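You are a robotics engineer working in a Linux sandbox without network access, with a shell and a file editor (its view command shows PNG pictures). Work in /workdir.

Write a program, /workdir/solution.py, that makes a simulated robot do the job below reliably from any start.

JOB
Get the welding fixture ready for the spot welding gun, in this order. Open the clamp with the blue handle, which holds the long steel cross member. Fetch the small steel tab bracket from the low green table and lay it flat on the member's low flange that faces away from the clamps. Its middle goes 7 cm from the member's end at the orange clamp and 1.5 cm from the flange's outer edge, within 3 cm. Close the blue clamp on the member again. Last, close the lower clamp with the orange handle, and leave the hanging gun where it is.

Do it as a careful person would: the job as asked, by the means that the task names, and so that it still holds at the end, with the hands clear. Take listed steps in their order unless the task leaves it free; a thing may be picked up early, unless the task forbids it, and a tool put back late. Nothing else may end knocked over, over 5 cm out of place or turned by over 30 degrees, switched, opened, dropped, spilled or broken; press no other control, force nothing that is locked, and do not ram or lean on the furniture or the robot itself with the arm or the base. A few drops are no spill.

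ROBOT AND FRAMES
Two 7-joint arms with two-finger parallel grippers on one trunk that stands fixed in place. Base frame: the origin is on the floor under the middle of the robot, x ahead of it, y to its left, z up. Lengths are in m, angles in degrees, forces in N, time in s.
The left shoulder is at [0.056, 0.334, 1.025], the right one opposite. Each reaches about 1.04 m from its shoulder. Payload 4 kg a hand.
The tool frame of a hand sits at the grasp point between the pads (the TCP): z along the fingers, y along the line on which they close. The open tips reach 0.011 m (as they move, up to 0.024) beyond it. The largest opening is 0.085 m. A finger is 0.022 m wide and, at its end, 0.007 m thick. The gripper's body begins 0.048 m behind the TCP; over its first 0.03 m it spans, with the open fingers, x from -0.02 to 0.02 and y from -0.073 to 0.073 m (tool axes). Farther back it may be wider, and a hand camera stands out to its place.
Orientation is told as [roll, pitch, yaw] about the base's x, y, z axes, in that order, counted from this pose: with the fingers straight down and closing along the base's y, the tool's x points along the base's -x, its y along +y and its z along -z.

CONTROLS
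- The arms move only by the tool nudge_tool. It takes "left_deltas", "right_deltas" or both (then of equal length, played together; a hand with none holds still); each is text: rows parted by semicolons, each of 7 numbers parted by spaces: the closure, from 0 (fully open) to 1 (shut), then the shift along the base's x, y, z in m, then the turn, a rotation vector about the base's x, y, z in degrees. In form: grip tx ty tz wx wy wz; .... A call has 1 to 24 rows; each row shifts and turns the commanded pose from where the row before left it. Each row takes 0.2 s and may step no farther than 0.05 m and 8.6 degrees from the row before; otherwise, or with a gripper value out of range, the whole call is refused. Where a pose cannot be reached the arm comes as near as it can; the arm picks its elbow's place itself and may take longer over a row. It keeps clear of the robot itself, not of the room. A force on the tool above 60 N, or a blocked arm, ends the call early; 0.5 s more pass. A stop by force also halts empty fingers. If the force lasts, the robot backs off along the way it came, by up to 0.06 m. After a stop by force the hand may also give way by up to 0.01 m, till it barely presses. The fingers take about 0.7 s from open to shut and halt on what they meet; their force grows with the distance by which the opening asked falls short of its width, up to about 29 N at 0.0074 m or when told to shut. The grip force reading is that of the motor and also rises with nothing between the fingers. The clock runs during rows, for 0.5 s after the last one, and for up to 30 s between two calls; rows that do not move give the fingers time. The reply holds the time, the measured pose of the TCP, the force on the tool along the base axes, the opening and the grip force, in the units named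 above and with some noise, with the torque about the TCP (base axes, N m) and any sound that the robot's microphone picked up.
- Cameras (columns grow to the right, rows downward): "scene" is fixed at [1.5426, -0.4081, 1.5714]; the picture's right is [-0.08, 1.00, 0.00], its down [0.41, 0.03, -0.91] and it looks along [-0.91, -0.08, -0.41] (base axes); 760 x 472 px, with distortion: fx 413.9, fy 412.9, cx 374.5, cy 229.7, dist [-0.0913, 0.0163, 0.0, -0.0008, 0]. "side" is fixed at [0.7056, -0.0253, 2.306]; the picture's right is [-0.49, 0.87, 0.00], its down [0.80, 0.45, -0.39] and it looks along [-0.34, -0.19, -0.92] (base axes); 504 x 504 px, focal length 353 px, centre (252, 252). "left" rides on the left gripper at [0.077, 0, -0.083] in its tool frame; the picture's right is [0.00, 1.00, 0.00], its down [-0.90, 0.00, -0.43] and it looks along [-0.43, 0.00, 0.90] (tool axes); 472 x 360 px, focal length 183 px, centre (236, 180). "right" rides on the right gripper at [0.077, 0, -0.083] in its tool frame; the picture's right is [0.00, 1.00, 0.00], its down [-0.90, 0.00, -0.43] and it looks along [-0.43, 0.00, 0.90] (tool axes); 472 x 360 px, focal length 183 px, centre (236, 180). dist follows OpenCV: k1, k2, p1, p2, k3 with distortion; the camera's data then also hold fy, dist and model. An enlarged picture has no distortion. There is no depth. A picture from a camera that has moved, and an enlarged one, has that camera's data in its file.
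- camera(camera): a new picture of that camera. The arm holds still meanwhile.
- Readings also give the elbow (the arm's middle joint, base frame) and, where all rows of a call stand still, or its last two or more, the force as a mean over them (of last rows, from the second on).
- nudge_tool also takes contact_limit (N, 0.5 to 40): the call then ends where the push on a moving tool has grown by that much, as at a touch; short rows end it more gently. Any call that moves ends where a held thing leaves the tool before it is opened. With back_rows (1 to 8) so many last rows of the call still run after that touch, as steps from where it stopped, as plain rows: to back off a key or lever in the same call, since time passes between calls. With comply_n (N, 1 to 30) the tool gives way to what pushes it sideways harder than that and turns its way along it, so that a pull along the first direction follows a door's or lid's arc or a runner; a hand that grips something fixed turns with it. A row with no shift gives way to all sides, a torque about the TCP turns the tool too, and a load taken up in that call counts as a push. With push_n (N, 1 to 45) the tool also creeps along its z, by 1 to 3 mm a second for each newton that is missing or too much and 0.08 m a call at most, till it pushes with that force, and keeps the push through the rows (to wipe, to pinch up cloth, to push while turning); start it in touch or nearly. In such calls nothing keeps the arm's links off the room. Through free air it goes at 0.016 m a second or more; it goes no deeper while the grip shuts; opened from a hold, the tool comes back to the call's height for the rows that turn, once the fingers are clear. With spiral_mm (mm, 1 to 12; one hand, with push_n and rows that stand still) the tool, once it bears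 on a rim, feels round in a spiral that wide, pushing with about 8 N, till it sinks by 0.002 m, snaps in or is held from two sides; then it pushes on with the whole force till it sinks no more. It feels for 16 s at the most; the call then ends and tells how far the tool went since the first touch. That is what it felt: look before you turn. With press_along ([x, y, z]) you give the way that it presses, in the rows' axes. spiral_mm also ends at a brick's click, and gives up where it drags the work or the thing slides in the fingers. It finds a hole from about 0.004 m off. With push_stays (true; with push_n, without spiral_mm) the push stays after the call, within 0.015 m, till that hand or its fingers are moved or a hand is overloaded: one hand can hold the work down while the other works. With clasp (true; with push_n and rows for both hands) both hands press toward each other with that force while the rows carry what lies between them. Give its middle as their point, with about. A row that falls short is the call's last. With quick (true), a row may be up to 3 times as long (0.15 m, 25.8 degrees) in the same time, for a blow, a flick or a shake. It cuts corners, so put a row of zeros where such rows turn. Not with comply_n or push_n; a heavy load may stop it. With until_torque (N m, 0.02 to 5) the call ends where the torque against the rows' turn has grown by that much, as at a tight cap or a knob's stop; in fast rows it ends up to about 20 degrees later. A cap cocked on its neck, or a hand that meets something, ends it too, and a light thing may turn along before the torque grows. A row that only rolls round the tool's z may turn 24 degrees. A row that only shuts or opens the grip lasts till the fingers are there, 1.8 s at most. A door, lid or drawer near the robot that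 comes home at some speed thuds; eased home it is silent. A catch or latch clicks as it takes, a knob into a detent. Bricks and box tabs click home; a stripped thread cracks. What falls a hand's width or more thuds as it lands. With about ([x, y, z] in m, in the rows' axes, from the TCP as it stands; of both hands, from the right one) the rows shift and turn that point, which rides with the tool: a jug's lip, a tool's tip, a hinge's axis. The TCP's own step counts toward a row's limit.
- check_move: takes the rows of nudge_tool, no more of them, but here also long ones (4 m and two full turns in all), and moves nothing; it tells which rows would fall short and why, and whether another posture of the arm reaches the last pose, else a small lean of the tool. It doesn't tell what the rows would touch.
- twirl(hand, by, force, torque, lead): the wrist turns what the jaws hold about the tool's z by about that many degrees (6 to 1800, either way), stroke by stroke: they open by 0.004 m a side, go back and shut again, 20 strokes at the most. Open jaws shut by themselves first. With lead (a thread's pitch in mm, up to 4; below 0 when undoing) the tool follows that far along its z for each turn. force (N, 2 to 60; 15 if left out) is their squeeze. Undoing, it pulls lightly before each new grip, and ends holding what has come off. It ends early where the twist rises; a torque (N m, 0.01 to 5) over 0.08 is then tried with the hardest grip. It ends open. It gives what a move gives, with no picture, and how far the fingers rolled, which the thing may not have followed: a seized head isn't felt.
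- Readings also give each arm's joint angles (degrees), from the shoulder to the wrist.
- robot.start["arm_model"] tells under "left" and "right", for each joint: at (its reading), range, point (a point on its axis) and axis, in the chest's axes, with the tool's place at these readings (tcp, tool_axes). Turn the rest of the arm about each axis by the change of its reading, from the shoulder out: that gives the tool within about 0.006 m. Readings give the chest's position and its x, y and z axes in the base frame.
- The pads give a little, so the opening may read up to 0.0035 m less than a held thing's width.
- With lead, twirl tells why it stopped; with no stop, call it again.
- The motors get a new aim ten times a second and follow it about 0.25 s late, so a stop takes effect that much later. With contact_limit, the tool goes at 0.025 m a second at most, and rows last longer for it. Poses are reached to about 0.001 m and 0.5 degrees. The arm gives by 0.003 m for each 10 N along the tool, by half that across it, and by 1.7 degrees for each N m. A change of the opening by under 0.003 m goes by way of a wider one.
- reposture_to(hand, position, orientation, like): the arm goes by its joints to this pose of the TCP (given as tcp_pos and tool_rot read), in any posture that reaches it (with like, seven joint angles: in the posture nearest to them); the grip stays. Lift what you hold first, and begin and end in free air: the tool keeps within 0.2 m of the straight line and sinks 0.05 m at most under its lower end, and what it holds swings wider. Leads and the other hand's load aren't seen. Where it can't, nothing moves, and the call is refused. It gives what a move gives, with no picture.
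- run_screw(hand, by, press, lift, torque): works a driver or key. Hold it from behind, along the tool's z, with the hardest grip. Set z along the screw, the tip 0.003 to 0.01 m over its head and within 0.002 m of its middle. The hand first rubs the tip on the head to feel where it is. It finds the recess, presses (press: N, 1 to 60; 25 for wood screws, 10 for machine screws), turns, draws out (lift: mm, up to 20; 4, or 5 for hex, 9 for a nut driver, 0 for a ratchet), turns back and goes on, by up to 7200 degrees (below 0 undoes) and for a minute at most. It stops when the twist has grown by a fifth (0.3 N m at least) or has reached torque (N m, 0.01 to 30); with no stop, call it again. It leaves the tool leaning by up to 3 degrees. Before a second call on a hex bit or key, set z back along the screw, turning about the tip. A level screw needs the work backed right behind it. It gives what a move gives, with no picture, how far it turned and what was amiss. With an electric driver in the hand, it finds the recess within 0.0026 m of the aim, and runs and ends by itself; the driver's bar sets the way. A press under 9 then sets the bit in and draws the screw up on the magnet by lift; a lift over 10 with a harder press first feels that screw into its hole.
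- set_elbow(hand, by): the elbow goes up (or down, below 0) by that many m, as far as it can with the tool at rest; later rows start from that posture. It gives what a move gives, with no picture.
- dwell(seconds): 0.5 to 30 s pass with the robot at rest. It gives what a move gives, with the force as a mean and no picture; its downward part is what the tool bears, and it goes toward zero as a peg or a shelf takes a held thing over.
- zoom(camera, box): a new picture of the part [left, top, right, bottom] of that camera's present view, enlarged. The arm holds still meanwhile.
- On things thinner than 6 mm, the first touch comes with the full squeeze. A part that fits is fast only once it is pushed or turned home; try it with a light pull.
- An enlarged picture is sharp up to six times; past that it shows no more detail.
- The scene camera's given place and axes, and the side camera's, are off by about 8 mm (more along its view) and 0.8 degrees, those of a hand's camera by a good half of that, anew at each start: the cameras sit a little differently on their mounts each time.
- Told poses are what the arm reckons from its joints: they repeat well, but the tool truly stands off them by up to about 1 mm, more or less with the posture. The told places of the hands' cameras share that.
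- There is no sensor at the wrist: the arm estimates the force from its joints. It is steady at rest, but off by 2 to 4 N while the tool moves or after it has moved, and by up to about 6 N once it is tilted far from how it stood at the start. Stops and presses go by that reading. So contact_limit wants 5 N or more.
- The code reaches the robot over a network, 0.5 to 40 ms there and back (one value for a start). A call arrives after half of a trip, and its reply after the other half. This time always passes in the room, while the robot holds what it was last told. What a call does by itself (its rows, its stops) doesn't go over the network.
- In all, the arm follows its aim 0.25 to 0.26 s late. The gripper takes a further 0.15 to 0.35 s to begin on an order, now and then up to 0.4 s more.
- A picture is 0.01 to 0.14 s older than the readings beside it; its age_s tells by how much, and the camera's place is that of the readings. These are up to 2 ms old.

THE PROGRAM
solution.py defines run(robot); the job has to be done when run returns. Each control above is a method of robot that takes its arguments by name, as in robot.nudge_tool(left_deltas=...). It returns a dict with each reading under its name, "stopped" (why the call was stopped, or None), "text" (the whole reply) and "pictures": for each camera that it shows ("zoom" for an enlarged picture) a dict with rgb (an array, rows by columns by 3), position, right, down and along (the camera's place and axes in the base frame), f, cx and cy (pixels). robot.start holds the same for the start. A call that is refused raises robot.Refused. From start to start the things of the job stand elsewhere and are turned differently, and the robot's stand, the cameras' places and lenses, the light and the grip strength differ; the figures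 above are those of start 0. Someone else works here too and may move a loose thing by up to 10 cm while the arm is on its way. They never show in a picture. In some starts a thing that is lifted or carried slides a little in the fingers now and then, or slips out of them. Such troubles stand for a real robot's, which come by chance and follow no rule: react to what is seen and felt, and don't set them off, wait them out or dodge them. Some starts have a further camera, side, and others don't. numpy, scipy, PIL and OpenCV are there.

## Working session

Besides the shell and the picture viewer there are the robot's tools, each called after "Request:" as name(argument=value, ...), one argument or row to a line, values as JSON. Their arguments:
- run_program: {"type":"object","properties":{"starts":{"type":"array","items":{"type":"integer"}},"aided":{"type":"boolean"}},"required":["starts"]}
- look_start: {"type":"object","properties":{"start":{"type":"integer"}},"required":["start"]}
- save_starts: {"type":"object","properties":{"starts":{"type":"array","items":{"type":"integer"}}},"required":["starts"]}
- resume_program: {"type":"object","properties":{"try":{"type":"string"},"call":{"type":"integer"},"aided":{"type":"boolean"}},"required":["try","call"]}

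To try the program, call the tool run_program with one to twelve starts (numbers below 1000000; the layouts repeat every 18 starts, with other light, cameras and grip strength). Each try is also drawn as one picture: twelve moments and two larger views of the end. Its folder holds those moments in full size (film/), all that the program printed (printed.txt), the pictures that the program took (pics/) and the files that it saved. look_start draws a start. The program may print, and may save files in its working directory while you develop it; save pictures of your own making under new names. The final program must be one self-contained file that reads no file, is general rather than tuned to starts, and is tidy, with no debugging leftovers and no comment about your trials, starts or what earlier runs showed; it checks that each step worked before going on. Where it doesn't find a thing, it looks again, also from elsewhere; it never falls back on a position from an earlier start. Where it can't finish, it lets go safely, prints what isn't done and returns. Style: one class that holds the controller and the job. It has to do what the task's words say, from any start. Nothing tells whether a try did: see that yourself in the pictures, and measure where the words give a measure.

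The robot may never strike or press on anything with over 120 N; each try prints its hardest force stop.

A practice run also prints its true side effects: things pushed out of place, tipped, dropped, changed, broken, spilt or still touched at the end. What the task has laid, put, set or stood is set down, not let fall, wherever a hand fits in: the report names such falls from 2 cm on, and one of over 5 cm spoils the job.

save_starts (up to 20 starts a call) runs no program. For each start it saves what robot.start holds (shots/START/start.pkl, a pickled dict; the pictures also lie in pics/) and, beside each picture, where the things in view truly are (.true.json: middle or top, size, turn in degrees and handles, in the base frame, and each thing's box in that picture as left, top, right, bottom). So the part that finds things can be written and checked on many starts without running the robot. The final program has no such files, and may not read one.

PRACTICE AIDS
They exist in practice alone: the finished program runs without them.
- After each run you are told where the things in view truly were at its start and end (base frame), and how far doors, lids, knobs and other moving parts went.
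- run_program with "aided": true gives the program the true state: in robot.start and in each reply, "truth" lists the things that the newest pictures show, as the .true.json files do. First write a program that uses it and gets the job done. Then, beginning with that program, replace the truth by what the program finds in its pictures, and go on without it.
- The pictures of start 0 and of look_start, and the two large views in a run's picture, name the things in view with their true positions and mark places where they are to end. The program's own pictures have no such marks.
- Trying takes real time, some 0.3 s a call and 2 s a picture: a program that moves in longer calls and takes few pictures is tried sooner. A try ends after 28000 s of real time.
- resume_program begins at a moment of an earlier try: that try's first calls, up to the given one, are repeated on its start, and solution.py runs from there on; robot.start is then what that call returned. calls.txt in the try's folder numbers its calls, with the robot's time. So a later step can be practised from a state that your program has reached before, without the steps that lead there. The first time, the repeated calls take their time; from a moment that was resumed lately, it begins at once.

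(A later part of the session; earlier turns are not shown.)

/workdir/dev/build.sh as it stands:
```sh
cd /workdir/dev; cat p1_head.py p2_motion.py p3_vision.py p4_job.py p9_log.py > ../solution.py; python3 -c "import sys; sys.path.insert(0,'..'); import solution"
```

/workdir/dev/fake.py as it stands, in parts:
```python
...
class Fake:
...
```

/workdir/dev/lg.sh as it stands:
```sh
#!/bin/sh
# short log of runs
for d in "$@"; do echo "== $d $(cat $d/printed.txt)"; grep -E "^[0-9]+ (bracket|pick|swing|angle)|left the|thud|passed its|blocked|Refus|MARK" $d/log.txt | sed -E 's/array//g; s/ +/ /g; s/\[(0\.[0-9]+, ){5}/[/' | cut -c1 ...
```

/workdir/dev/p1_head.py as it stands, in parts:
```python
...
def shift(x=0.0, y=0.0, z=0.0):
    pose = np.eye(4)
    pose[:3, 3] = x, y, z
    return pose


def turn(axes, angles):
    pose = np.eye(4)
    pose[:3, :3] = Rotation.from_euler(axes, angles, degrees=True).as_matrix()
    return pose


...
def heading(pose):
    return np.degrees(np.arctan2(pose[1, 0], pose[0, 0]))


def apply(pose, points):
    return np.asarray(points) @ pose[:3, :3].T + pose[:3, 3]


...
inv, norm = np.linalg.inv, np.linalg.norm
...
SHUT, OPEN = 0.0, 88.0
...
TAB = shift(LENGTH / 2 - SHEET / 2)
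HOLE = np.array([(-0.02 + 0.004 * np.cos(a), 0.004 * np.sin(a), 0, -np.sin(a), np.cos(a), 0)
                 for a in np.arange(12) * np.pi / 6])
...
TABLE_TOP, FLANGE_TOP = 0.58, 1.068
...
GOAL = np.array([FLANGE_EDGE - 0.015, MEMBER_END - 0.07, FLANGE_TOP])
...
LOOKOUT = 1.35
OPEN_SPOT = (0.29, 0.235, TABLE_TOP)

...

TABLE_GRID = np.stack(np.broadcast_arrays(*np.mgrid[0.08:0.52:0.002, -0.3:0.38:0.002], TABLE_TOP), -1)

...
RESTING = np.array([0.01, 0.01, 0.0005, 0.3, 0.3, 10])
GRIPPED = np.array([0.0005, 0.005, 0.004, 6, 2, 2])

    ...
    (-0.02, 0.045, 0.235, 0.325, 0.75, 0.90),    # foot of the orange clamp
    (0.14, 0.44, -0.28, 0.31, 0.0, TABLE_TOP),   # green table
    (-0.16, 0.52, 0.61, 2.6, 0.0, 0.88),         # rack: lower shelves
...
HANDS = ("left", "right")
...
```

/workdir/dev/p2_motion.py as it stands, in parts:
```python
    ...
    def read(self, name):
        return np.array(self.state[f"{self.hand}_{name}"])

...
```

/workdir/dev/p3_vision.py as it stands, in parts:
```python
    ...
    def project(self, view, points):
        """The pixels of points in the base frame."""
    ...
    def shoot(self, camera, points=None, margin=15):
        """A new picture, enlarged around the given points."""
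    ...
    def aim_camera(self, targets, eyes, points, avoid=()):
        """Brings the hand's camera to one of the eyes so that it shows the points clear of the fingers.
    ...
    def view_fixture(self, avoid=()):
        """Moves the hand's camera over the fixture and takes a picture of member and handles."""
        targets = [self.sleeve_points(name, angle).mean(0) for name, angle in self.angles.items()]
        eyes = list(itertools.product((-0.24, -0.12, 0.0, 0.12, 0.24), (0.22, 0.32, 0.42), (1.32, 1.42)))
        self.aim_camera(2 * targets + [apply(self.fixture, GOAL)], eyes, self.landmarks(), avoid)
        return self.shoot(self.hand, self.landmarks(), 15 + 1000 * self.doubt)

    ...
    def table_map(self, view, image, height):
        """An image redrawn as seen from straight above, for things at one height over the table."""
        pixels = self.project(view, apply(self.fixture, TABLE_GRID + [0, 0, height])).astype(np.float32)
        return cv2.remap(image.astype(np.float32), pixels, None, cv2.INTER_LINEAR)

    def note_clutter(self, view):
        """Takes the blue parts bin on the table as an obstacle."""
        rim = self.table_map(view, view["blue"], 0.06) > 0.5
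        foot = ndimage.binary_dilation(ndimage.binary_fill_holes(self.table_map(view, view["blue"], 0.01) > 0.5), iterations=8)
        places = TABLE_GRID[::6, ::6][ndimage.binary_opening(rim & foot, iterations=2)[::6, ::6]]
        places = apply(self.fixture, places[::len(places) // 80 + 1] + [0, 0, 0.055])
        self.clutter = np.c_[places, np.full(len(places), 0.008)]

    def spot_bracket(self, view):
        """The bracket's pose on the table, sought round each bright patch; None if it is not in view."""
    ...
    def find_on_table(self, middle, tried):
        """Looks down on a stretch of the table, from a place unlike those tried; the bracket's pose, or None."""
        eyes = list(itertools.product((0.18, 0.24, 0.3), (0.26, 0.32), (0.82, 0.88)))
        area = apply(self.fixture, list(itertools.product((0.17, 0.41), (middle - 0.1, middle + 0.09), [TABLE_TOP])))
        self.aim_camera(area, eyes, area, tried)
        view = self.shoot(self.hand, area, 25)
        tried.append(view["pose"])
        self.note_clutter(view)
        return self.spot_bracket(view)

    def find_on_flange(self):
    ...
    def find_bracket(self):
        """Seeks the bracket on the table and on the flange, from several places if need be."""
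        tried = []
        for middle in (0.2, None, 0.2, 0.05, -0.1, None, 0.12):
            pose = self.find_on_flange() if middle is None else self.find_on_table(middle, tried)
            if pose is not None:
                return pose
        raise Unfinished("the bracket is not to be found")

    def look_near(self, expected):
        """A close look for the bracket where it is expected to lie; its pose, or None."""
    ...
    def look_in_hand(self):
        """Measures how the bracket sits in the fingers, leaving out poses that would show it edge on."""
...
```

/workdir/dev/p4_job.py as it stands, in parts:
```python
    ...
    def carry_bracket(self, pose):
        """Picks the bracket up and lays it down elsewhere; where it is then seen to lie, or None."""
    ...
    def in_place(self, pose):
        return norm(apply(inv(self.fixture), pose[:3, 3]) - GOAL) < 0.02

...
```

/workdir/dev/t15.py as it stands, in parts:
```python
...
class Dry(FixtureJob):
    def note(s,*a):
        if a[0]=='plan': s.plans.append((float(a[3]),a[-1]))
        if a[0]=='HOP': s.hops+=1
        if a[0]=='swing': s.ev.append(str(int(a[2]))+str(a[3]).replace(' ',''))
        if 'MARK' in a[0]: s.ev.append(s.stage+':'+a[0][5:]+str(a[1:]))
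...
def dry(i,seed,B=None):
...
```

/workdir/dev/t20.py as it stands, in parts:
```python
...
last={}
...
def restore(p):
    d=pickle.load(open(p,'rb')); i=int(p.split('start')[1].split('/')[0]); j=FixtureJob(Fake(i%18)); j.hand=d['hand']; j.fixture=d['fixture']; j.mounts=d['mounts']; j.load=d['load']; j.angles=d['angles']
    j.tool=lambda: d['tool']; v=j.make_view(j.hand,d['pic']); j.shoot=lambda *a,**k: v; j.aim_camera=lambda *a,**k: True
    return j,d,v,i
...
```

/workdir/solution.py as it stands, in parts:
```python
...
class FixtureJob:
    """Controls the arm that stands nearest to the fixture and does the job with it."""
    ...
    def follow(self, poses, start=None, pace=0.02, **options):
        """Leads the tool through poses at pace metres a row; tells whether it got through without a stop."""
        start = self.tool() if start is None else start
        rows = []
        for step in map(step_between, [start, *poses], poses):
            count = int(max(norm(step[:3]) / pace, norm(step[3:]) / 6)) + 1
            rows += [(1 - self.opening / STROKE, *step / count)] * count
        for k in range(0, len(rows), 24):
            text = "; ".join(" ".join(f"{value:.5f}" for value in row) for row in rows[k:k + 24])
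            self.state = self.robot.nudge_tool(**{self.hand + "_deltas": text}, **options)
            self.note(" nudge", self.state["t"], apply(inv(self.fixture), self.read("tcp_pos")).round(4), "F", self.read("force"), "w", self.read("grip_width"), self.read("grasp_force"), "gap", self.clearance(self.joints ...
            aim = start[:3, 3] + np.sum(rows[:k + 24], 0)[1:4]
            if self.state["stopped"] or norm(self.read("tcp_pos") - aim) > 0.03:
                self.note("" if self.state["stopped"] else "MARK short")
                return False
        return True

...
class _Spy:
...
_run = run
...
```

View /tmp/a.png

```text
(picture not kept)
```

```bash
cd /workdir/dev; cat > t21.py <<'EOF'
from t20 import *
D=[restore(p) for p in sorted(glob.glob('/workdir/runs/02[4-9]*/look_in_hand*.pkl'))]
N=[restore(p) for p in sorted(glob.glob('/workdir/runs/02[4-9]*/look_near*.pkl'))]
for hx,r in ((-.02,.004),(-.0185,.004),(-.018,.004),(-.0175,.004),(-.017,.004),(-.018,.0042)):
  S.HOLE=np.array([(hx + r * np.cos(a), r * np.sin(a), 0, -np.sin(a), np.cos(a), 0) for a in np.arange(12) * np.pi / 6])
  for G in ([.001,.002,.002,2,1,1],[.002,.002,.002,2,1,1]):
    S.GRIPPED=np.array(G); E=[]
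    for k,(j,d,v,i) in enumerate(D):
        j.load=d['load'] if k%2==0 else D[k-1][0].load
        j.look_in_hand(); P=d['tool']@j.load; t=d['T']['steel tab bracket']
        E.append([*(P[:3,:3].T@(apply(P,[0,0,.011])-t['centre']))*1000,np.degrees(np.arccos(P[2,2]))-t['tilt'],last['a'][3]*100])
    E=np.array(E); print(hx,r,G[0],'mean',E.mean(0).round(1),'rms',np.sqrt((E**2).mean(0)).round(1)[:4],'max',abs(E).max(0).round(1)[:4],E[:,4].min().round())
  q=[]
  for j,d,v,i in N: j.look_near(d['expected']); q.append(last['a'][3])
  print('   near',np.mean(q).round(3),np.sort(q)[:4])
EOF
python3 t21.py
```

```text
-0.02 0.004 0.001 mean [ 0.8 -0.5 -2.7  1.9 70.1] rms [1.2 1.7 3.3 3.4] max [ 2.2  4.5  7.  10.3] 59.0
-0.02 0.004 0.002 mean [ 1.  -0.2 -2.3  2.  70.4] rms [1.5 1.7 3.2 3.4] max [ 2.5  4.9  7.1 10.1] 59.0
   near 0.577 [0.41 0.44 0.46 0.47]
-0.0185 0.004 0.001 mean [-0.3 -0.6 -1.9  0.9 71.1] rms [0.9 1.6 2.7 2. ] max [2.1 4.  4.6 4.9] 46.0
-0.0185 0.004 0.002 mean [-0.3 -0.7 -1.8  1.  71.4] rms [1.1 1.8 3.  2.1] max [2.2 5.5 6.7 6.6] 51.0
   near 0.621 [0.47 0.49 0.51 0.52]
-0.018 0.004 0.001 mean [-0.6 -0.6 -1.4  1.3 70. ] rms [1.2 1.9 3.  3. ] max [3.  5.5 6.8 9. ] 51.0
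-0.018 0.004 0.002 mean [-0.8 -0.5 -1.7  1.2 70.2] rms [1.3 1.6 2.8 2.6] max [3.2 3.4 5.6 5.4] 50.0
   near 0.616 [0.47 0.49 0.5  0.52]
-0.0175 0.004 0.001 mean [-0.7 -0.  -0.8  1.3 67.2] rms [1.3 1.8 2.1 3.1] max [3.2 5.1 4.9 6. ] 49.0
-0.0175 0.004 0.002 mean [-1.  -0.1 -1.   1.4 67.7] rms [1.5 1.7 2.3 3.2] max [4.1 3.4 4.9 5.8] 50.0
   near 0.601 [0.43 0.48 0.5  0.51]
-0.017 0.004 0.001 mean [-0.6  0.2  0.3  1.9 64.6] rms [1.  2.4 2.4 3.5] max [2.  6.6 4.3 7.1] 49.0
-0.017 0.004 0.002 mean [-1.   0.  -0.1  2.1 64.9] rms [1.3 2.2 2.5 3.8] max [2.4 6.2 5.9 9.5] 49.0
   near 0.572 [0.45 0.46 0.48 0.49]
-0.018 0.0042 0.001 mean [-0.9 -0.5 -1.6  1.3 70.6] rms [1.3 1.8 2.8 3. ] max [2.9 4.3 5.2 8.7] 49.0
-0.018 0.0042 0.002 mean [-1.  -0.8 -1.8  1.4 71. ] rms [1.5 2.  3.2 3.2] max [3.2 5.5 6.6 9. ] 51.0
   near 0.621 [0.49 0.51 0.52 0.53]
```

```bash
cd /workdir/dev; python3 - <<'EOF'
s=open('p1_head.py').read()
s=s.replace("(-0.02 + 0.004 * np.cos(a), 0.004 * np.sin(a), 0,","(-0.0185 + 0.0042 * np.cos(a), 0.0042 * np.sin(a), 0,")
s=s.replace("GRIPPED = np.array([0.0005, 0.005, 0.004, 6, 2, 2])","GRIPPED = np.array([0.001, 0.002, 0.002, 2, 1, 1])")
open('p1_head.py','w').write(s)
EOF
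sh build.sh; cat > t22.py <<'EOF'
# Monte Carlo of a moved bracket
from t15 import *
import pickle,glob,multiprocessing as mp
from t20 import restore
j0,d,v,_=restore(glob.glob('/workdir/runs/024_start50/find_on_table*.pkl')[0]); j0.note_clutter(v); C=apply(inv(j0.fixture),j0.clutter[:,:3])
print(C.min(0),C.max(0))
def f(a):
    i,seed=a; rng=np.random.default_rng(seed*100+i)
    r=Fake(i); r.s['stopped']=None; j=Dry(r); j.fixture=r.F; j.hand='left' if apply(j.fixture,GOAL)[1]>0 else 'right'; j.doubt=.0017
    j.plans=[];j.hops=0;j.ev=[];j.len=[]; j.angles['blue']=OPEN; j.stage='c'
    b=apply(inv(j.fixture),r.T['steel tab bracket']['centre'])
    while True:
        t=rng.uniform(0,7); p=b[:2]+rng.uniform(.04,.1)*np.array([np.cos(t),np.sin(t)])
        if .165<p[0]<.415 and p[1]<.275 and norm(C[:,:2]-p,axis=1).min()>.045: break
    yaw=90+rng.uniform(-35,35); B=j.fixture@shift(*p,TABLE_TOP)@turn('z',yaw)
    eyes=list(itertools.product((0.18,0.24,0.3),(0.26,0.32),(0.82,0.88))); area=apply(j.fixture,list(itertools.product((0.17,0.41),(.1,.29),[TABLE_TOP])))
    j.aim_camera(area,eyes,area); j.clutter=np.c_[apply(j.fixture,C),np.full(len(C),.008)]; j.w=.002; j.plans=[]
    try:
        for k in range(6):
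            j.load=None
            B2=j.carry_bracket(B)
            if B2 is None: j.ev.append('none'); continue
            B=B2
            if j.in_place(B): break
            j.ev.append('regrasp')
        else: j.ev.append('FAIL loop')
    except Unfinished as e: j.ev.append('FAIL reach')
    return i,p.round(3).tolist(),round(yaw),[int(x[0]*1000) for x in j.plans],j.ev
if __name__=='__main__':
  with mp.Pool(2) as p: R=p.map(f,list(itertools.product(range(18),range(int(sys.argv[1]),int(sys.argv[2])))),1)
  print(len(R)); print(*[r for r in R if r[4]],sep='\n')
EOF
time OMP_NUM_THREADS=1 python3 t22.py 0 8
```

```text
[0.248 0.12  0.635] [0.272 0.132 0.635]
144
(5, [0.18, 0.148], 62, [38, 20], ['regrasp'])
(9, [0.201, 0.135], 122, [38, 23], ['regrasp'])
(10, [0.169, 0.148], 69, [42, 20], ['regrasp'])
(14, [0.188, 0.14], 85, [45, 20], ['regrasp'])
real	4m25.983s
user	8m40.979s
sys	0m1.905s
```

```bash
cd /workdir/dev; cat > t23.py <<'EOF'
from t20 import *
ims=[]
for p in sorted(glob.glob('/workdir/runs/024*/find_on_table*.pkl'))[:15]:
    j,d,v,i=restore(p); j.note_clutter(v); C=apply(inv(j.fixture),j.clutter[:,:3])
    print(i,len(C),*((C.min(0).round(3),C.max(0).round(3)) if len(C) else ()),[(k,apply(inv(j.fixture),t['centre']).round(3).tolist(),t['size'],round(t['yaw']-heading(j.fixture))) for k,t in d['T'].items() if 'bin' in k or 'marker' in k])
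    im=np.ascontiguousarray(((v['rgb'][:,:,::-1]/255.)**.6*255).astype(np.uint8)); e=v['blue']^ndimage.binary_erosion(v['blue']); im[e]=(0,255,255)
    for p in j.project(v,j.clutter[:,:3]): cv2.circle(im,(int(p[0]),int(p[1])),3,(0,0,255),-1)
    ims.append(cv2.resize(im,(314,240)))
ims+=[ims[0]*0]*(15-len(ims))
cv2.imwrite('/tmp/a.png',np.vstack([np.hstack(ims[k:k+5]) for k in (0,5,10)]))
EOF
python3 t23.py
```

```text
39 2 [0.248 0.132 0.635] [0.26  0.132 0.635] [('small blue bin', [0.261, 0.048, 0.612], [0.155, 0.115, 0.062], 129), ('marker pen', [0.339, -0.015, 0.59], [0.135, 0.02, 0.018], 69)]
49 6 [0.224 0.12  0.635] [0.272 0.132 0.635] [('small blue bin', [0.259, 0.047, 0.612], [0.155, 0.115, 0.062], 128), ('marker pen', [0.337, -0.016, 0.59], [0.135, 0.02, 0.018], 68)]
50 4 [0.248 0.12  0.635] [0.272 0.132 0.635] [('small blue bin', [0.259, 0.046, 0.613], [0.155, 0.115, 0.062], 128), ('marker pen', [0.337, -0.017, 0.591], [0.135, 0.02, 0.018], 68)]
51 4 [0.236 0.12  0.635] [0.272 0.132 0.635] [('small blue bin', [0.259, 0.049, 0.612], [0.155, 0.115, 0.062], 128), ('marker pen', [0.338, -0.015, 0.59], [0.135, 0.02, 0.018], 68)]
52 0 [('small blue bin', [0.258, 0.051, 0.613], [0.155, 0.115, 0.062], 129), ('marker pen', [0.336, -0.012, 0.591], [0.135, 0.02, 0.018], 69)]
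54 5 [0.236 0.12  0.635] [0.272 0.132 0.635] [('small blue bin', [0.258, 0.048, 0.612], [0.155, 0.115, 0.062], 128)]
55 79 [ 0.188 -0.024  0.635] [0.344 0.132 0.635] [('small blue bin', [0.259, 0.047, 0.612], [0.155, 0.115, 0.062], 128)]
56 25 [0.188 0.036 0.635] [0.332 0.132 0.635] [('small blue bin', [0.259, 0.047, 0.612], [0.155, 0.115, 0.062], 128), ('marker pen', [0.337, -0.016, 0.59], [0.135, 0.02, 0.018], 68)]
56 23 [0.188 0.048 0.635] [0.332 0.132 0.635] [('small blue bin', [0.259, 0.047, 0.612], [0.155, 0.115, 0.062], 128), ('marker pen', [0.337, -0.016, 0.59], [0.135, 0.02, 0.018], 68)]
56 23 [0.188 0.036 0.635] [0.332 0.132 0.635] [('small blue bin', [0.259, 0.047, 0.612], [0.155, 0.115, 0.062], 128), ('marker pen', [0.337, -0.016, 0.59], [0.135, 0.02, 0.018], 68)]
57 5 [0.236 0.12  0.635] [0.272 0.132 0.635] [('small blue bin', [0.258, 0.049, 0.612], [0.155, 0.115, 0.062], 128), ('marker pen', [0.336, -0.015, 0.59], [0.135, 0.02, 0.018], 68)]
58 26 [0.188 0.048 0.635] [0.32  0.132 0.635] [('small blue bin', [0.257, 0.047, 0.613], [0.155, 0.115, 0.062], 128), ('marker pen', [0.335, -0.017, 0.591], [0.135, 0.02, 0.018], 68)]
58 28 [0.188 0.048 0.635] [0.32  0.132 0.635] [('small blue bin', [0.257, 0.047, 0.613], [0.155, 0.115, 0.062], 128), ('marker pen', [0.335, -0.017, 0.591], [0.135, 0.02, 0.018], 68)]
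63 59 [ 0.176 -0.012  0.635] [0.296 0.132 0.635] [('small blue bin', [0.257, 0.05, 0.613], [0.155, 0.115, 0.062], -232), ('marker pen', [0.336, -0.014, 0.591], [0.135, 0.02, 0.018], 68)]
71 45 [ 0.176 -0.036  0.635] [0.344 0.132 0.635] [('small blue bin', [0.256, 0.047, 0.615], [0.155, 0.115, 0.062], 128), ('marker pen', [0.334, -0.017, 0.593], [0.135, 0.02, 0.018], 68)]
```

View /tmp/a.png

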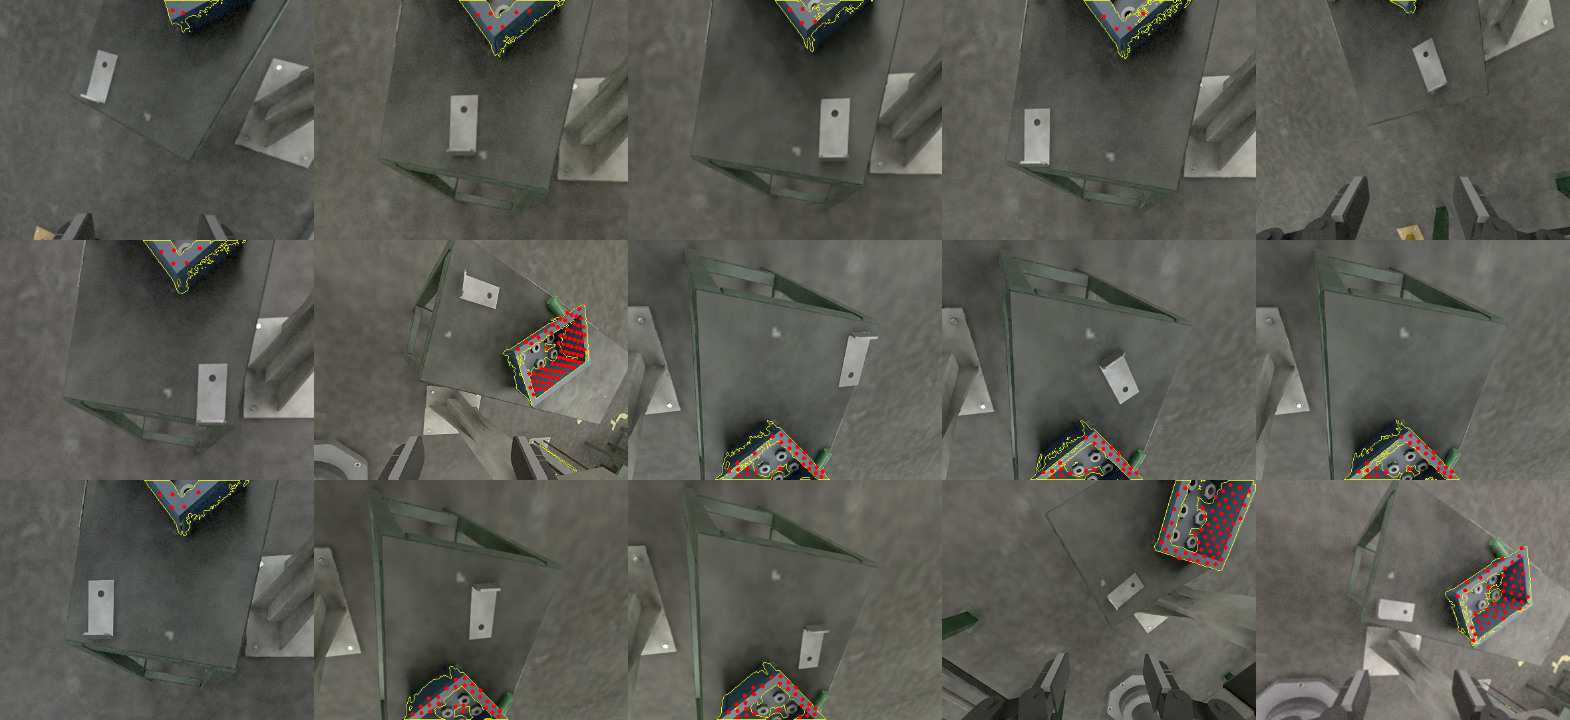

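```bash
cd /workdir/dev; python3 - <<'EOF'
s=open('p3_vision.py').read()
a='''        view = self.shoot(self.hand, area, 25)
        tried.append(view["pose"])
        self.note_clutter(view)
        return self.spot_bracket(view)
'''
assert a in s
s=s.replace(a,'''        wide = self.shoot(self.hand)
        tried.append(wide["pose"])
        self.note_clutter(wide)
        return self.spot_bracket(self.shoot(self.hand, area, 25))
''')
open('p3_vision.py','w').write(s)
EOF
sh build.sh; cat > t24.py <<'EOF'
from t20 import *
S.TABLE_GRID=np.stack(np.broadcast_arrays(*np.mgrid[0.0:0.6:0.0015, -0.35:0.4:0.0015], TABLE_TOP), -1)
ims=[]
for n in (55,71,56):
    j,d,v,i=restore(sorted(glob.glob(f'/workdir/runs/024_start{n}/find_on_table*.pkl'))[0])
    im=np.dstack([j.table_map(v,v['rgb'][:,:,c],0) for c in (2,1,0)]); im=np.ascontiguousarray(np.clip((im/255)**.6*330-40,0,255).astype(np.uint8))
    for x in np.arange(0,.6,.1):
        for y in np.arange(-.3,.4,.1):
            p=(int((y+.35)/.0015),int(x/.0015)); cv2.circle(im,p,2,(0,255,255),-1)
            if abs(y-.3)<.01 or abs(x-.1)<.01: cv2.putText(im,f'{x:.1f},{y:.1f}',p,0,.33,(0,255,255))
    ims.append(im)
cv2.imwrite('/tmp/a.png',np.hstack(ims))
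EOF
python3 t24.py
```

```text
(no output)
```

View /tmp/a.png

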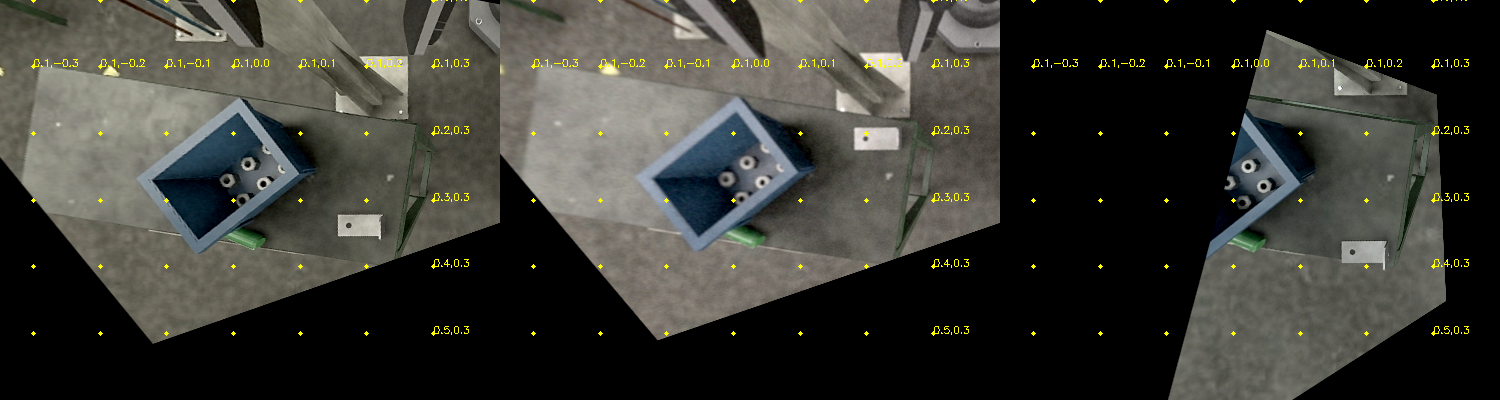

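```bash
cd /workdir/dev; python3 - <<'EOF'
s=open('p1_head.py').read()
s=s.replace("OPEN_SPOT = (0.29, 0.235, TABLE_TOP)","OPEN_SPOT = (0.29, 0.21, TABLE_TOP)")
s=s.replace("(0.14, 0.44, -0.28, 0.31, 0.0, TABLE_TOP),","(0.10, 0.41, -0.33, 0.29, 0.0, TABLE_TOP),")
s=s.replace("np.mgrid[0.08:0.52:0.002, -0.3:0.38:0.002]","np.mgrid[0.06:0.48:0.002, -0.34:0.36:0.002]")
open('p1_head.py','w').write(s)
s=open('p3_vision.py').read()
s=s.replace("itertools.product((0.17, 0.41), (middle - 0.1, middle + 0.09)","itertools.product((0.16, 0.4), (middle - 0.1, middle + 0.09)")
s=s.replace("for middle in (0.2, None, 0.2, 0.05, -0.1, None, 0.12):","for middle in (0.19, None, 0.19, 0.05, -0.1, None, 0.12):")
open('p3_vision.py','w').write(s)
EOF
sh build.sh; cat > t25.py <<'EOF'
# other stands
import t15, fake, lib, io, contextlib, multiprocessing as mp
from t15 import *
def f(a):
    x,y,yaw=a; F=inv(shift(x,y)@turn('z',yaw)); old=lib.load
    def load(i):
        s,T,_=old(i); return s,T,F
    fake.load=load; g=apply(F,GOAL)
    with contextlib.redirect_stdout(io.StringIO()): j=dry(17 if g[1]<0 else 3,1,shift(.27,.21,TABLE_TOP)@turn('z',90))
    return f"{a} goal {g[:2].round(2)} {j.hand} {[int(p[0]*1000) for p in j.plans]} {[e for e in j.ev if not e[0].isdigit()]}"
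if __name__=='__main__':
  A=[(x,y,yaw) for yaw in (0,-45,-90) for x,y in ((-.4,.55),(-.4,.7),(-.5,.5),(-.55,.65),(-.5,.3),(-.6,.4),(-.45,.85))]+[(-.5,.7,45),(-.55,.55,45),(-.5,.2,-45),(-.6,.6,-90),(-.5,.55,-135)]
  with mp.Pool(2) as p:
    for r in p.imap(f,A): print(r,flush=True)
EOF
time OMP_NUM_THREADS=1 timeout 570 python3 t25.py
```

```text
(-0.4, 0.55, 0) goal [ 0.59 -0.42] right [45, 45, 45, 45, 45, 45, 24, 45, 45, 45, 45] ['open again', 'blue again']
(-0.4, 0.7, 0) goal [ 0.59 -0.57] right [45, 41, 45, 45, 45, 24, 45, 45, 45] []
(-0.5, 0.5, 0) goal [ 0.69 -0.37] right [45, 45, 45, 45, 45, 17, 45, 45, 45] []
(-0.55, 0.65, 0) goal [ 0.74 -0.52] right [45, 45, 45, 45, 45, 15, 45, 45, 45] []
(-0.5, 0.3, 0) goal [ 0.69 -0.17] right [41, 26, 40, 45, 25] ['the arm cannot reach the bracket where it lies']
(-0.6, 0.4, 0) goal [ 0.79 -0.27] right [45, 45, 45, 40, 25] ['the arm cannot reach the bracket where it lies']
(-0.45, 0.85, 0) goal [ 0.64 -0.72] right [45, 45, 45, 45, 45, 25, 45, 45, 45] []
(-0.4, 0.55, -45) goal [0.71 0.12] left [] ['the arm cannot reach the blue handle']
(-0.4, 0.7, -45) goal [0.82 0.01] left [] ['the arm cannot reach the blue handle']
(-0.5, 0.5, -45) goal [0.75 0.23] left [44, 45, 45, 36, 26, 25, 45, 16, 45, 45, 45] ['view:travel failed(False,)', 'open:travel failed(False,)', 'open again', 'open:travel failed(False,)', 'open again', 'open:travel failed(False,)', 'open again', 'find:travel failed(False,)', 'no table view', 'carry:travel failed(False,)', 'carry failed']
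(-0.55, 0.65, -45) goal [0.89 0.16] left [43, 45, 45] ['the arm cannot reach the blue handle']
(-0.5, 0.3, -45) goal [0.61 0.37] left [45, 41, 45, 44, 45, 24, 45, 45, 45] []
(-0.6, 0.4, -45) goal [0.75 0.37] left [45, 45, 45, 43, 45, 20, 45, 45, 45] []
(-0.45, 0.85, -45) goal [ 0.96 -0.06] right [45, 45, 45] ['the arm cannot reach the blue handle']
(-0.4, 0.55, -90) goal [0.42 0.59] left [42, 45, 29, 45, 25, 24, 45] ['the arm cannot reach the orange handle']
(-0.4, 0.7, -90) goal [0.57 0.59] left [43, 31, 24, 31, 35, 27, 25, 10, 45] ['view:travel failed(False,)', 'open:travel failed(False,)', 'open again', 'open:travel failed(False,)', 'open again', 'open:travel failed(False,)', 'open again', 'find:travel failed(False,)', 'no table view', 'carry:travel failed(False,)', 'carry failed', 'the arm cannot reach the orange handle']
(-0.5, 0.5, -90) goal [0.37 0.69] left [45, 36, 45, 45, 45, 24, 45, 38, 33, 45] ['orange again']
(-0.55, 0.65, -90) goal [0.52 0.74] left [45, 45, 45, 45, 25, 24, 45, 36, 45] []
(-0.5, 0.3, -90) goal [0.17 0.69] left [45, 23, 25, 45, 45, 45, 24, 45, 19, 45, 45] ['open again', 'blue again']
(-0.6, 0.4, -90) goal [0.27 0.79] left [43, 42, 44, 45, 45, 24, 45, 45, 45] []
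(-0.45, 0.85, -90) goal [0.72 0.64] left [] ['the arm cannot reach the blue handle']
(-0.5, 0.7, 45) goal [ 0.08 -0.89] right [45, 45, 45, 45, 45, 24, 45, 45, 45] []
(-0.55, 0.55, 45) goal [ 0.23 -0.82] right [45, 45, 45, 44, 45, 24, 44, 45, 45] []
(-0.5, 0.2, -45) goal [0.54 0.44] left [45, 45, 45, 43, 45, 24, 42, 45, 45] []
(-0.6, 0.6, -90) goal [0.47 0.79] left [45, 45, 45, 45, 45, 24, 45, 45, 45] []
(-0.5, 0.55, -135) goal [-0.19  0.78] left [45, 45, 45, 45, 25] ['the arm cannot reach the bracket where it lies']
real	6m48.470s
user	13m2.945s
sys	0m1.466s
```

```bash
cd /workdir/dev; cat > t26.py <<'EOF'
# other stands, the other hand for the bracket
import t15, fake, lib, multiprocessing as mp
from t15 import *
def f(a):
    x,y,yaw,bx=a; F=inv(shift(x,y)@turn('z',yaw)); old=lib.load
    fake.load=lambda i: (*old(i)[:2],F); g=apply(F,GOAL); out=[]
    for hand in HANDS:
        r=Fake(17 if g[1]<0 else 3); r.s['stopped']=None; j=Dry(r); j.fixture=F; j.hand=hand; j.doubt=.002
        j.plans=[];j.hops=0;j.ev=[];j.len=[]; j.angles['blue']=OPEN; j.stage='c'; j.w=.002; tried=[]
        B=F@shift(bx,.21,TABLE_TOP)@turn('z',90)
        try:
            for k in range(2): tried.append(j.view_fixture(tried)['pose'])
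            B=j.carry_bracket(B); j.ev.append(B is not None and bool(j.in_place(B)))
        except Unfinished: j.ev.append('reach')
        out.append(f"{hand} {[int(p[0]*1000) for p in j.plans]} {j.ev}")
    return a,out
if __name__=='__main__':
  A=[(*s,bx) for s in ((-.5,.3,0),(-.6,.4,0),(-.45,.45,0),(-.45,.35,0),(-.5,.5,0)) for bx in (.21,.29,.37)]
  with mp.Pool(2) as p:
    for r in p.imap(f,A): print(*r,flush=True)
EOF
time OMP_NUM_THREADS=1 timeout 570 python3 t26.py
```

```text
(-0.5, 0.3, 0, 0.21) ['left [45, 45, 33] [False]', "right [31, 42] ['reach']"]
(-0.5, 0.3, 0, 0.29) ['left [45, 45, 29] [False]', "right [31, 42] ['reach']"]
(-0.5, 0.3, 0, 0.37) ['left [45, 45, 11] [False]', "right [31, 42] ['reach']"]
(-0.6, 0.4, 0, 0.21) ["left [45, 45] ['reach']", "right [45, 45] ['reach']"]
(-0.6, 0.4, 0, 0.29) ["left [45, 45] ['reach']", "right [45, 45] ['reach']"]
(-0.6, 0.4, 0, 0.37) ["left [45, 45] ['reach']", "right [45, 45] ['reach']"]
(-0.45, 0.45, 0, 0.21) ["left [41, 39] ['reach']", 'right [45, 45, 12] [True]']
(-0.45, 0.45, 0, 0.29) ["left [41, 39] ['reach']", 'right [45, 45, 23] [True]']
(-0.45, 0.45, 0, 0.37) ["left [41, 39] ['reach']", 'right [45, 45, 15] [True]']
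(-0.45, 0.35, 0, 0.21) ['left [45, 45, 43] [False]', "right [45] ['reach']"]
(-0.45, 0.35, 0, 0.29) ['left [45, 45, 45] [False]', "right [45] ['reach']"]
(-0.45, 0.35, 0, 0.37) ['left [45, 45, 26] [False]', "right [45] ['reach']"]
(-0.5, 0.5, 0, 0.21) ["left [45, 45] ['reach']", 'right [45, 39, 16] [True]']
(-0.5, 0.5, 0, 0.29) ["left [45, 45] ['reach']", 'right [45, 39, 18] [True]']
(-0.5, 0.5, 0, 0.37) ["left [45, 45] ['reach']", "right [45, 39] ['reach']"]
real	2m49.151s
user	5m17.665s
sys	0m0.786s
```

```bash
cd /workdir/dev; cat > p9_fallback.py <<'EOF'
_pc = FixtureJob.plan_carry
def _plan_carry(self, pose):
    spot, *rest = _pc(self, pose)
    if not hasattr(self, 'once'):
        self.once = True; spot = self.fixture @ shift(0, 0.035, 0) @ inv(self.fixture) @ spot
    return spot, *rest
FixtureJob.plan_carry = _plan_carry
def run(robot):
    s = _Spy(robot); s.start = dict(s.start); s.start['pictures'] = {k: v for k, v in s.start['pictures'].items() if k in HANDS}
    _run(s)
EOF
sh build.sh; cat p9_fallback.py >> ../solution.py; python3 - <<'EOF'
s=open('/workdir/solution.py').read()
s=s.replace('            self.note(" nudge"','            self.views and self.note(" nudge"')
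open('/workdir/solution.py','w').write(s)
EOF
```

```text
(no output)
```

Request:
run_program(
  starts=[59,61],
  aided=true,
)

```text
start 59: the program ran to its end; ended at 277 s after 122 calls; force stops 0; side effects: none; picture: runs/025_start59/film.png
truly, at the start (base frame, m): blue clamp handle middle [0.451, -0.75, 1.278], turned to -0.0 degrees (shut 0.0, open 88.0); steel tab bracket middle [0.654, -0.505, 0.591], turned 90.0 degrees; weld spot on the fixture's member top [0.638, -0.622, 1.068], turned 90.0 degrees; orange clamp handle middle [0.463, -0.407, 0.88], turned to 88.0 degrees (shut 0.0, open 88.0); orange clamp arm middle [0.463, -0.488, 0.936], turned to 88.0 degrees (shut -3.0, open 91.0); rack roller middle [0.625, 0.573, 0.882], turned to 0.0 degrees (shut 0.0, open 360.0); rack roller middle [0.625, 0.67, 0.903], turned to 0.0 degrees (shut 0.0, open 360.0); rack roller middle [0.625, 0.475, 0.861], turned to -2.0 degrees (shut 0.0, open 360.0); rack roller middle [0.625, 0.768, 0.924], turned to 0.0 degrees (shut 0.0, open 360.0); rack roller middle [0.625, 0.377, 0.841], turned to -1.9 degrees (shut 0.0, open 360.0); steel cross member middle [0.58, -0.71, 1.084], turned 90.0 degrees; blue clamp arm middle [0.539, -0.75, 1.185], turned to -0.2 degrees (shut -3.0, open 91.0)
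truly, at the end (base frame, m): blue clamp handle middle [0.451, -0.75, 1.278], turned to -0.0 degrees (shut 0.0, open 88.0); steel tab bracket middle [0.639, -0.618, 1.078], turned 90.0 degrees; weld spot on the fixture's member top [0.638, -0.622, 1.068], turned 90.0 degrees; orange clamp handle middle [0.463, -0.486, 0.954], turned to -0.0 degrees (shut 0.0, open 88.0); orange clamp arm middle [0.463, -0.545, 0.875], turned to -0.6 degrees (shut -3.0, open 91.0); rack roller middle [0.625, 0.573, 0.882], turned to 0.0 degrees (shut 0.0, open 360.0); rack roller middle [0.625, 0.67, 0.903], turned to 0.0 degrees (shut 0.0, open 360.0); rack roller middle [0.625, 0.475, 0.861], turned to -2.0 degrees (shut 0.0, open 360.0); steel cross member middle [0.58, -0.71, 1.084], turned 90.0 degrees; rack roller middle [0.625, 0.768, 0.924], turned to 0.0 degrees (shut 0.0, open 360.0)
truly, parts that move: blue clamp handle turns from 0 (shut) to 88 (open) degrees: -0 at the start, -0 to 87.4 on the way, -0 at the end; orange clamp handle turns from 0 (shut) to 88 (open) degrees: 88 at the start, -0 to 88 on the way, -0 at the end; orange clamp arm turns from -3 (shut) to 91 (open) degrees: 88 at the start, -0.6 to 88 on the way, -0.6 at the end; rack roller turns from 0 (shut) to 360 (open) degrees: 0 at the start, 0 to 0 on the way, 0 at the end; rack roller turns from 0 (shut) to 360 (open) degrees: 0 at the start, 0 to 0 on the way, 0 at the end; rack roller turns from 0 (shut) to 360 (open) degrees: -2 at the start, -2 to -2 on the way, -2 at the end; rack roller turns from 0 (shut) to 360 (open) degrees: 0 at the start, 0 to 0 on the way, 0 at the end; rack roller turns from 0 (shut) to 360 (open) degrees: -1.9 at the start, -1.9 to -1.9 on the way, -1.9 at the end

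start 61: the program ran to its end; ended at 233 s after 87 calls; force stops 0; side effects: none; picture: runs/025_start61/film.png
truly, at the start (base frame, m): blue clamp handle middle [0.637, 0.142, 1.278], turned to -0.0 degrees (shut 0.0, open 88.0); steel tab bracket middle [0.642, 0.477, 0.591], turned 135.0 degrees; weld spot on the fixture's member top [0.679, 0.365, 1.068], turned 135.0 degrees; orange clamp handle middle [0.403, 0.393, 0.88], turned to 88.0 degrees (shut 0.0, open 88.0); orange clamp arm middle [0.46, 0.336, 0.936], turned to 88.0 degrees (shut -3.0, open 91.0); steel cross member middle [0.7, 0.262, 1.084], turned 135.0 degrees; blue clamp arm middle [0.699, 0.204, 1.185], turned to -0.2 degrees (shut -3.0, open 91.0)
truly, at the end (base frame, m): blue clamp handle middle [0.637, 0.142, 1.278], turned to -0.0 degrees (shut 0.0, open 88.0); steel tab bracket middle [0.676, 0.368, 1.078], turned 135.0 degrees; weld spot on the fixture's member top [0.679, 0.365, 1.068], turned 135.0 degrees; orange clamp handle middle [0.459, 0.337, 0.954], turned to 0.1 degrees (shut 0.0, open 88.0); orange clamp arm middle [0.501, 0.295, 0.875], turned to -0.6 degrees (shut -3.0, open 91.0); steel cross member middle [0.7, 0.262, 1.084], turned 135.0 degrees; blue clamp arm middle [0.699, 0.204, 1.185], turned to -0.2 degrees (shut -3.0, open 91.0)
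truly, parts that move: blue clamp handle turns from 0 (shut) to 88 (open) degrees: -0 at the start, -0 to 87.1 on the way, -0 at the end; orange clamp handle turns from 0 (shut) to 88 (open) degrees: 88 at the start, 0.1 to 88 on the way, 0.1 at the end; orange clamp arm turns from -3 (shut) to 91 (open) degrees: 88 at the start, -0.6 to 88 on the way, -0.6 at the end; blue clamp arm turns from -3 (shut) to 91 (open) degrees: -0.2 at the start, -0.2 to 86.6 on the way, -0.2 at the end; rack roller turns from 0 (shut) to 360 (open) degrees: -1.7 at the start, -1.7 to -1.7 on the way, -1.7 at the end
```

```bash
cd /workdir/runs; for d in 025*; do grep view $d/log.txt | sed -E 's/ +/ /g' | cut -c1-120;  W=200 sh ../dev/lg.sh $d | grep -vE "angle|swing"; done
```

```text
16 view right [0.51, 0.07, 0.05, -0.13, 0.14, 0.38] 0.0 ERR [-4.8 -1.8 -9.9] 0.0 mount [0. 0. 0. 0. 0. 0.]
19 view right [0.29, 0.19, 0.05, -0.21, -0.23, 0.2] 0.0 ERR [-376.4 467.9 -20.1] -174.0 mount [0. 0. 0. 0. 0. 0.]
22 view right [0.22, -0.05, 0.22, 0.12, -0.17, -0.08] 0.0 ERR [-397.7 440.1 -41.5] -166.0 mount [0. 0. 0. 0. 0. 0.]
25 view right [0.23, 0.27, 0.42, 0.09, 0.15, 0.2] 0.0 ERR [-334.9 500.7 -42.8] 178.0 mount [0. 0. 0. 0. 0. 0.]
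28 view right [0.26, -0.21, -0.01, 0.07, 0.32, -0.1] 0.0 ERR [-329.1 508.9 -44.6] 176.0 mount [0. 0. 0. 0. 0. 0.]
31 view right [0.79, 0.21, -0.14, -0.14, -0.11, 0.49] 0.0097 ERR [ 0.3 8.9 -3.4] -0.08 mount [-0. 1.5 -3.1 -0.2 0.1 0.1]
33 view right [1.48] 0.0063 ERR [-3.6 5.1 -0.4] -0.12 mount [ 2. 6.3 -6.3 -0.3 -0.3 0.1]
36 view right [1.41] 0.0014 ERR [-2.2 2.2 1.8] -0.44 mount [ 1.4 5.1 -8.3 -0.5 -0. 0.5]
== 025_start59 
14 MARK short
53 bracket (([0.206, 0.245, 0.591]), 88.7, 0.0) [0.36, 0.37, 0.66] ERR [1.1 1.9 1.8] 90.0 0 AT [0.205 0.243 0.589]
53 pick (False, -15, 0, 20, 0) 1 [0.19 0.17 1.07]
57 bracket (([0.206, 0.245, 0.591]), 89.5, 0.1) near 0.71 ERR [0.6 2.5 1.9] 90.0 0 AT [0.205 0.243 0.589]
68 bracket (([0.191, 0.167, 1.079]), 88.8, 0.1) near 0.61 ERR [1. 1.9 2.7] 90.0 0 AT [0.19 0.165 1.076]
68 pick (False, -15, 0, 0, 0) 1 [0.19 0.13 1.07]
71 bracket (([0.191, 0.167, 1.079]), 89.5, 0.1) near 0.59 ERR [1.2 1.8 2.7] 90.0 0 AT [0.19 0.165 1.076]
77 bracket (([0.185, 0.141, 1.109]), 89.1, 7.8) in hand 0.68 [-0.0, 0.002, -0.005, 7.893, 0.005, -0.39] ERR [ 0.3 -0.3 -2.7] 90.0 0 AT [0.185 0.141 1.112]
79 bracket (([0.191, 0.129, 1.11 ]), 89.0, 7.0) in hand 0.63 [-0.0, -0.0, -0.0, -0.794, -0.427, -0.048] ERR [ 0.7 -0.6 -3.1] 90.0 0 AT [0.19 0.13 1.113]
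84 bracket (([0.192, 0.132, 1.079]), 89.1, 0.0) near 0.55 ERR [0.3 1.8 2.8] 90.0 0 AT [0.191 0.13 1.076]
114 bracket (([0.191, 0.133, 1.079]), 89.4, 0.0) flange 0.57 ERR [0.2 3. 2.7] 90.0 0 AT [0.191 0.13 1.076]
3 view left [1.07, -0.01, 0.61, 0.46, 0.07, 0.14] 0.0092 ERR [-4.6 0.5 -3.8] 0.26 mount [-0. 1.6 -3.4 -0.4 -0.4 -0.2]
5 view left [1.39] 0.0047 ERR [-0.6 3. -1.9] -0.21 mount [ 4.4 1. -4.8 -0.6 -0.1 0.4]
7 view left [1.41] 0.0015 ERR [-3.1 1.3 2.5] -0.21 mount [ 2.1 2.6 -9. -0.6 -0.2 0.4]
== 025_start61 
1 MARK short
24 bracket (([0.241, 0.233, 0.591]), 134.9, 0.0) [0.22, 0.27, 0.71] ERR [-3.2 -2.1 2.6] 135.0 0 AT [0.245 0.232 0.589]
24 pick (False, -15, 0, 5, 0) 0 [0.19 0.16 1.07]
27 bracket (([0.242, 0.231, 0.591]), 134.6, 0.1) near 0.69 ERR [-1.3 -2.5 2.9] 135.0 0 AT [0.245 0.232 0.589]
38 bracket (([0.19 , 0.164, 1.079]), 134.7, 0.0) near 0.58 ERR [-1.2 -2. 3.4] 135.0 0 AT [0.193 0.164 1.076]
38 pick (False, -15, 0, 0, 0) 0 [0.19 0.13 1.07]
41 bracket (([0.19 , 0.164, 1.079]), 134.8, 0.1) near 0.57 ERR [-1.1 -2. 3.6] 135.0 0 AT [0.193 0.164 1.076]
47 bracket (([0.187, 0.14 , 1.116]), 134.9, 3.6) in hand 0.68 [0.0, -0.001, 0.002, -3.694, -0.731, 0.182] ERR [-1.2 -1.8 5.8] 135.0 1 AT [0.189 0.141 1.111]
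49 bracket (([0.19 , 0.129, 1.109]), 134.8, 1.3) in hand 0.64 [-0.001, 0.001, -0.002, 3.196, -0.522, -0.123] ERR [-1. -2.2 3.4] 135.0 1 AT [0.192 0.13 1.106]
54 bracket (([0.19 , 0.13 , 1.079]), 133.4, 0.1) near 0.59 ERR [-1.1 -2.2 3.8] 135.0 0 AT [0.192 0.131 1.076]
82 bracket (([0.19 , 0.133, 1.079]), 135.0, 0.0) flange 0.56 ERR [-3.1 0.5 3.6] 135.0 0 AT [0.192 0.131 1.076]
```

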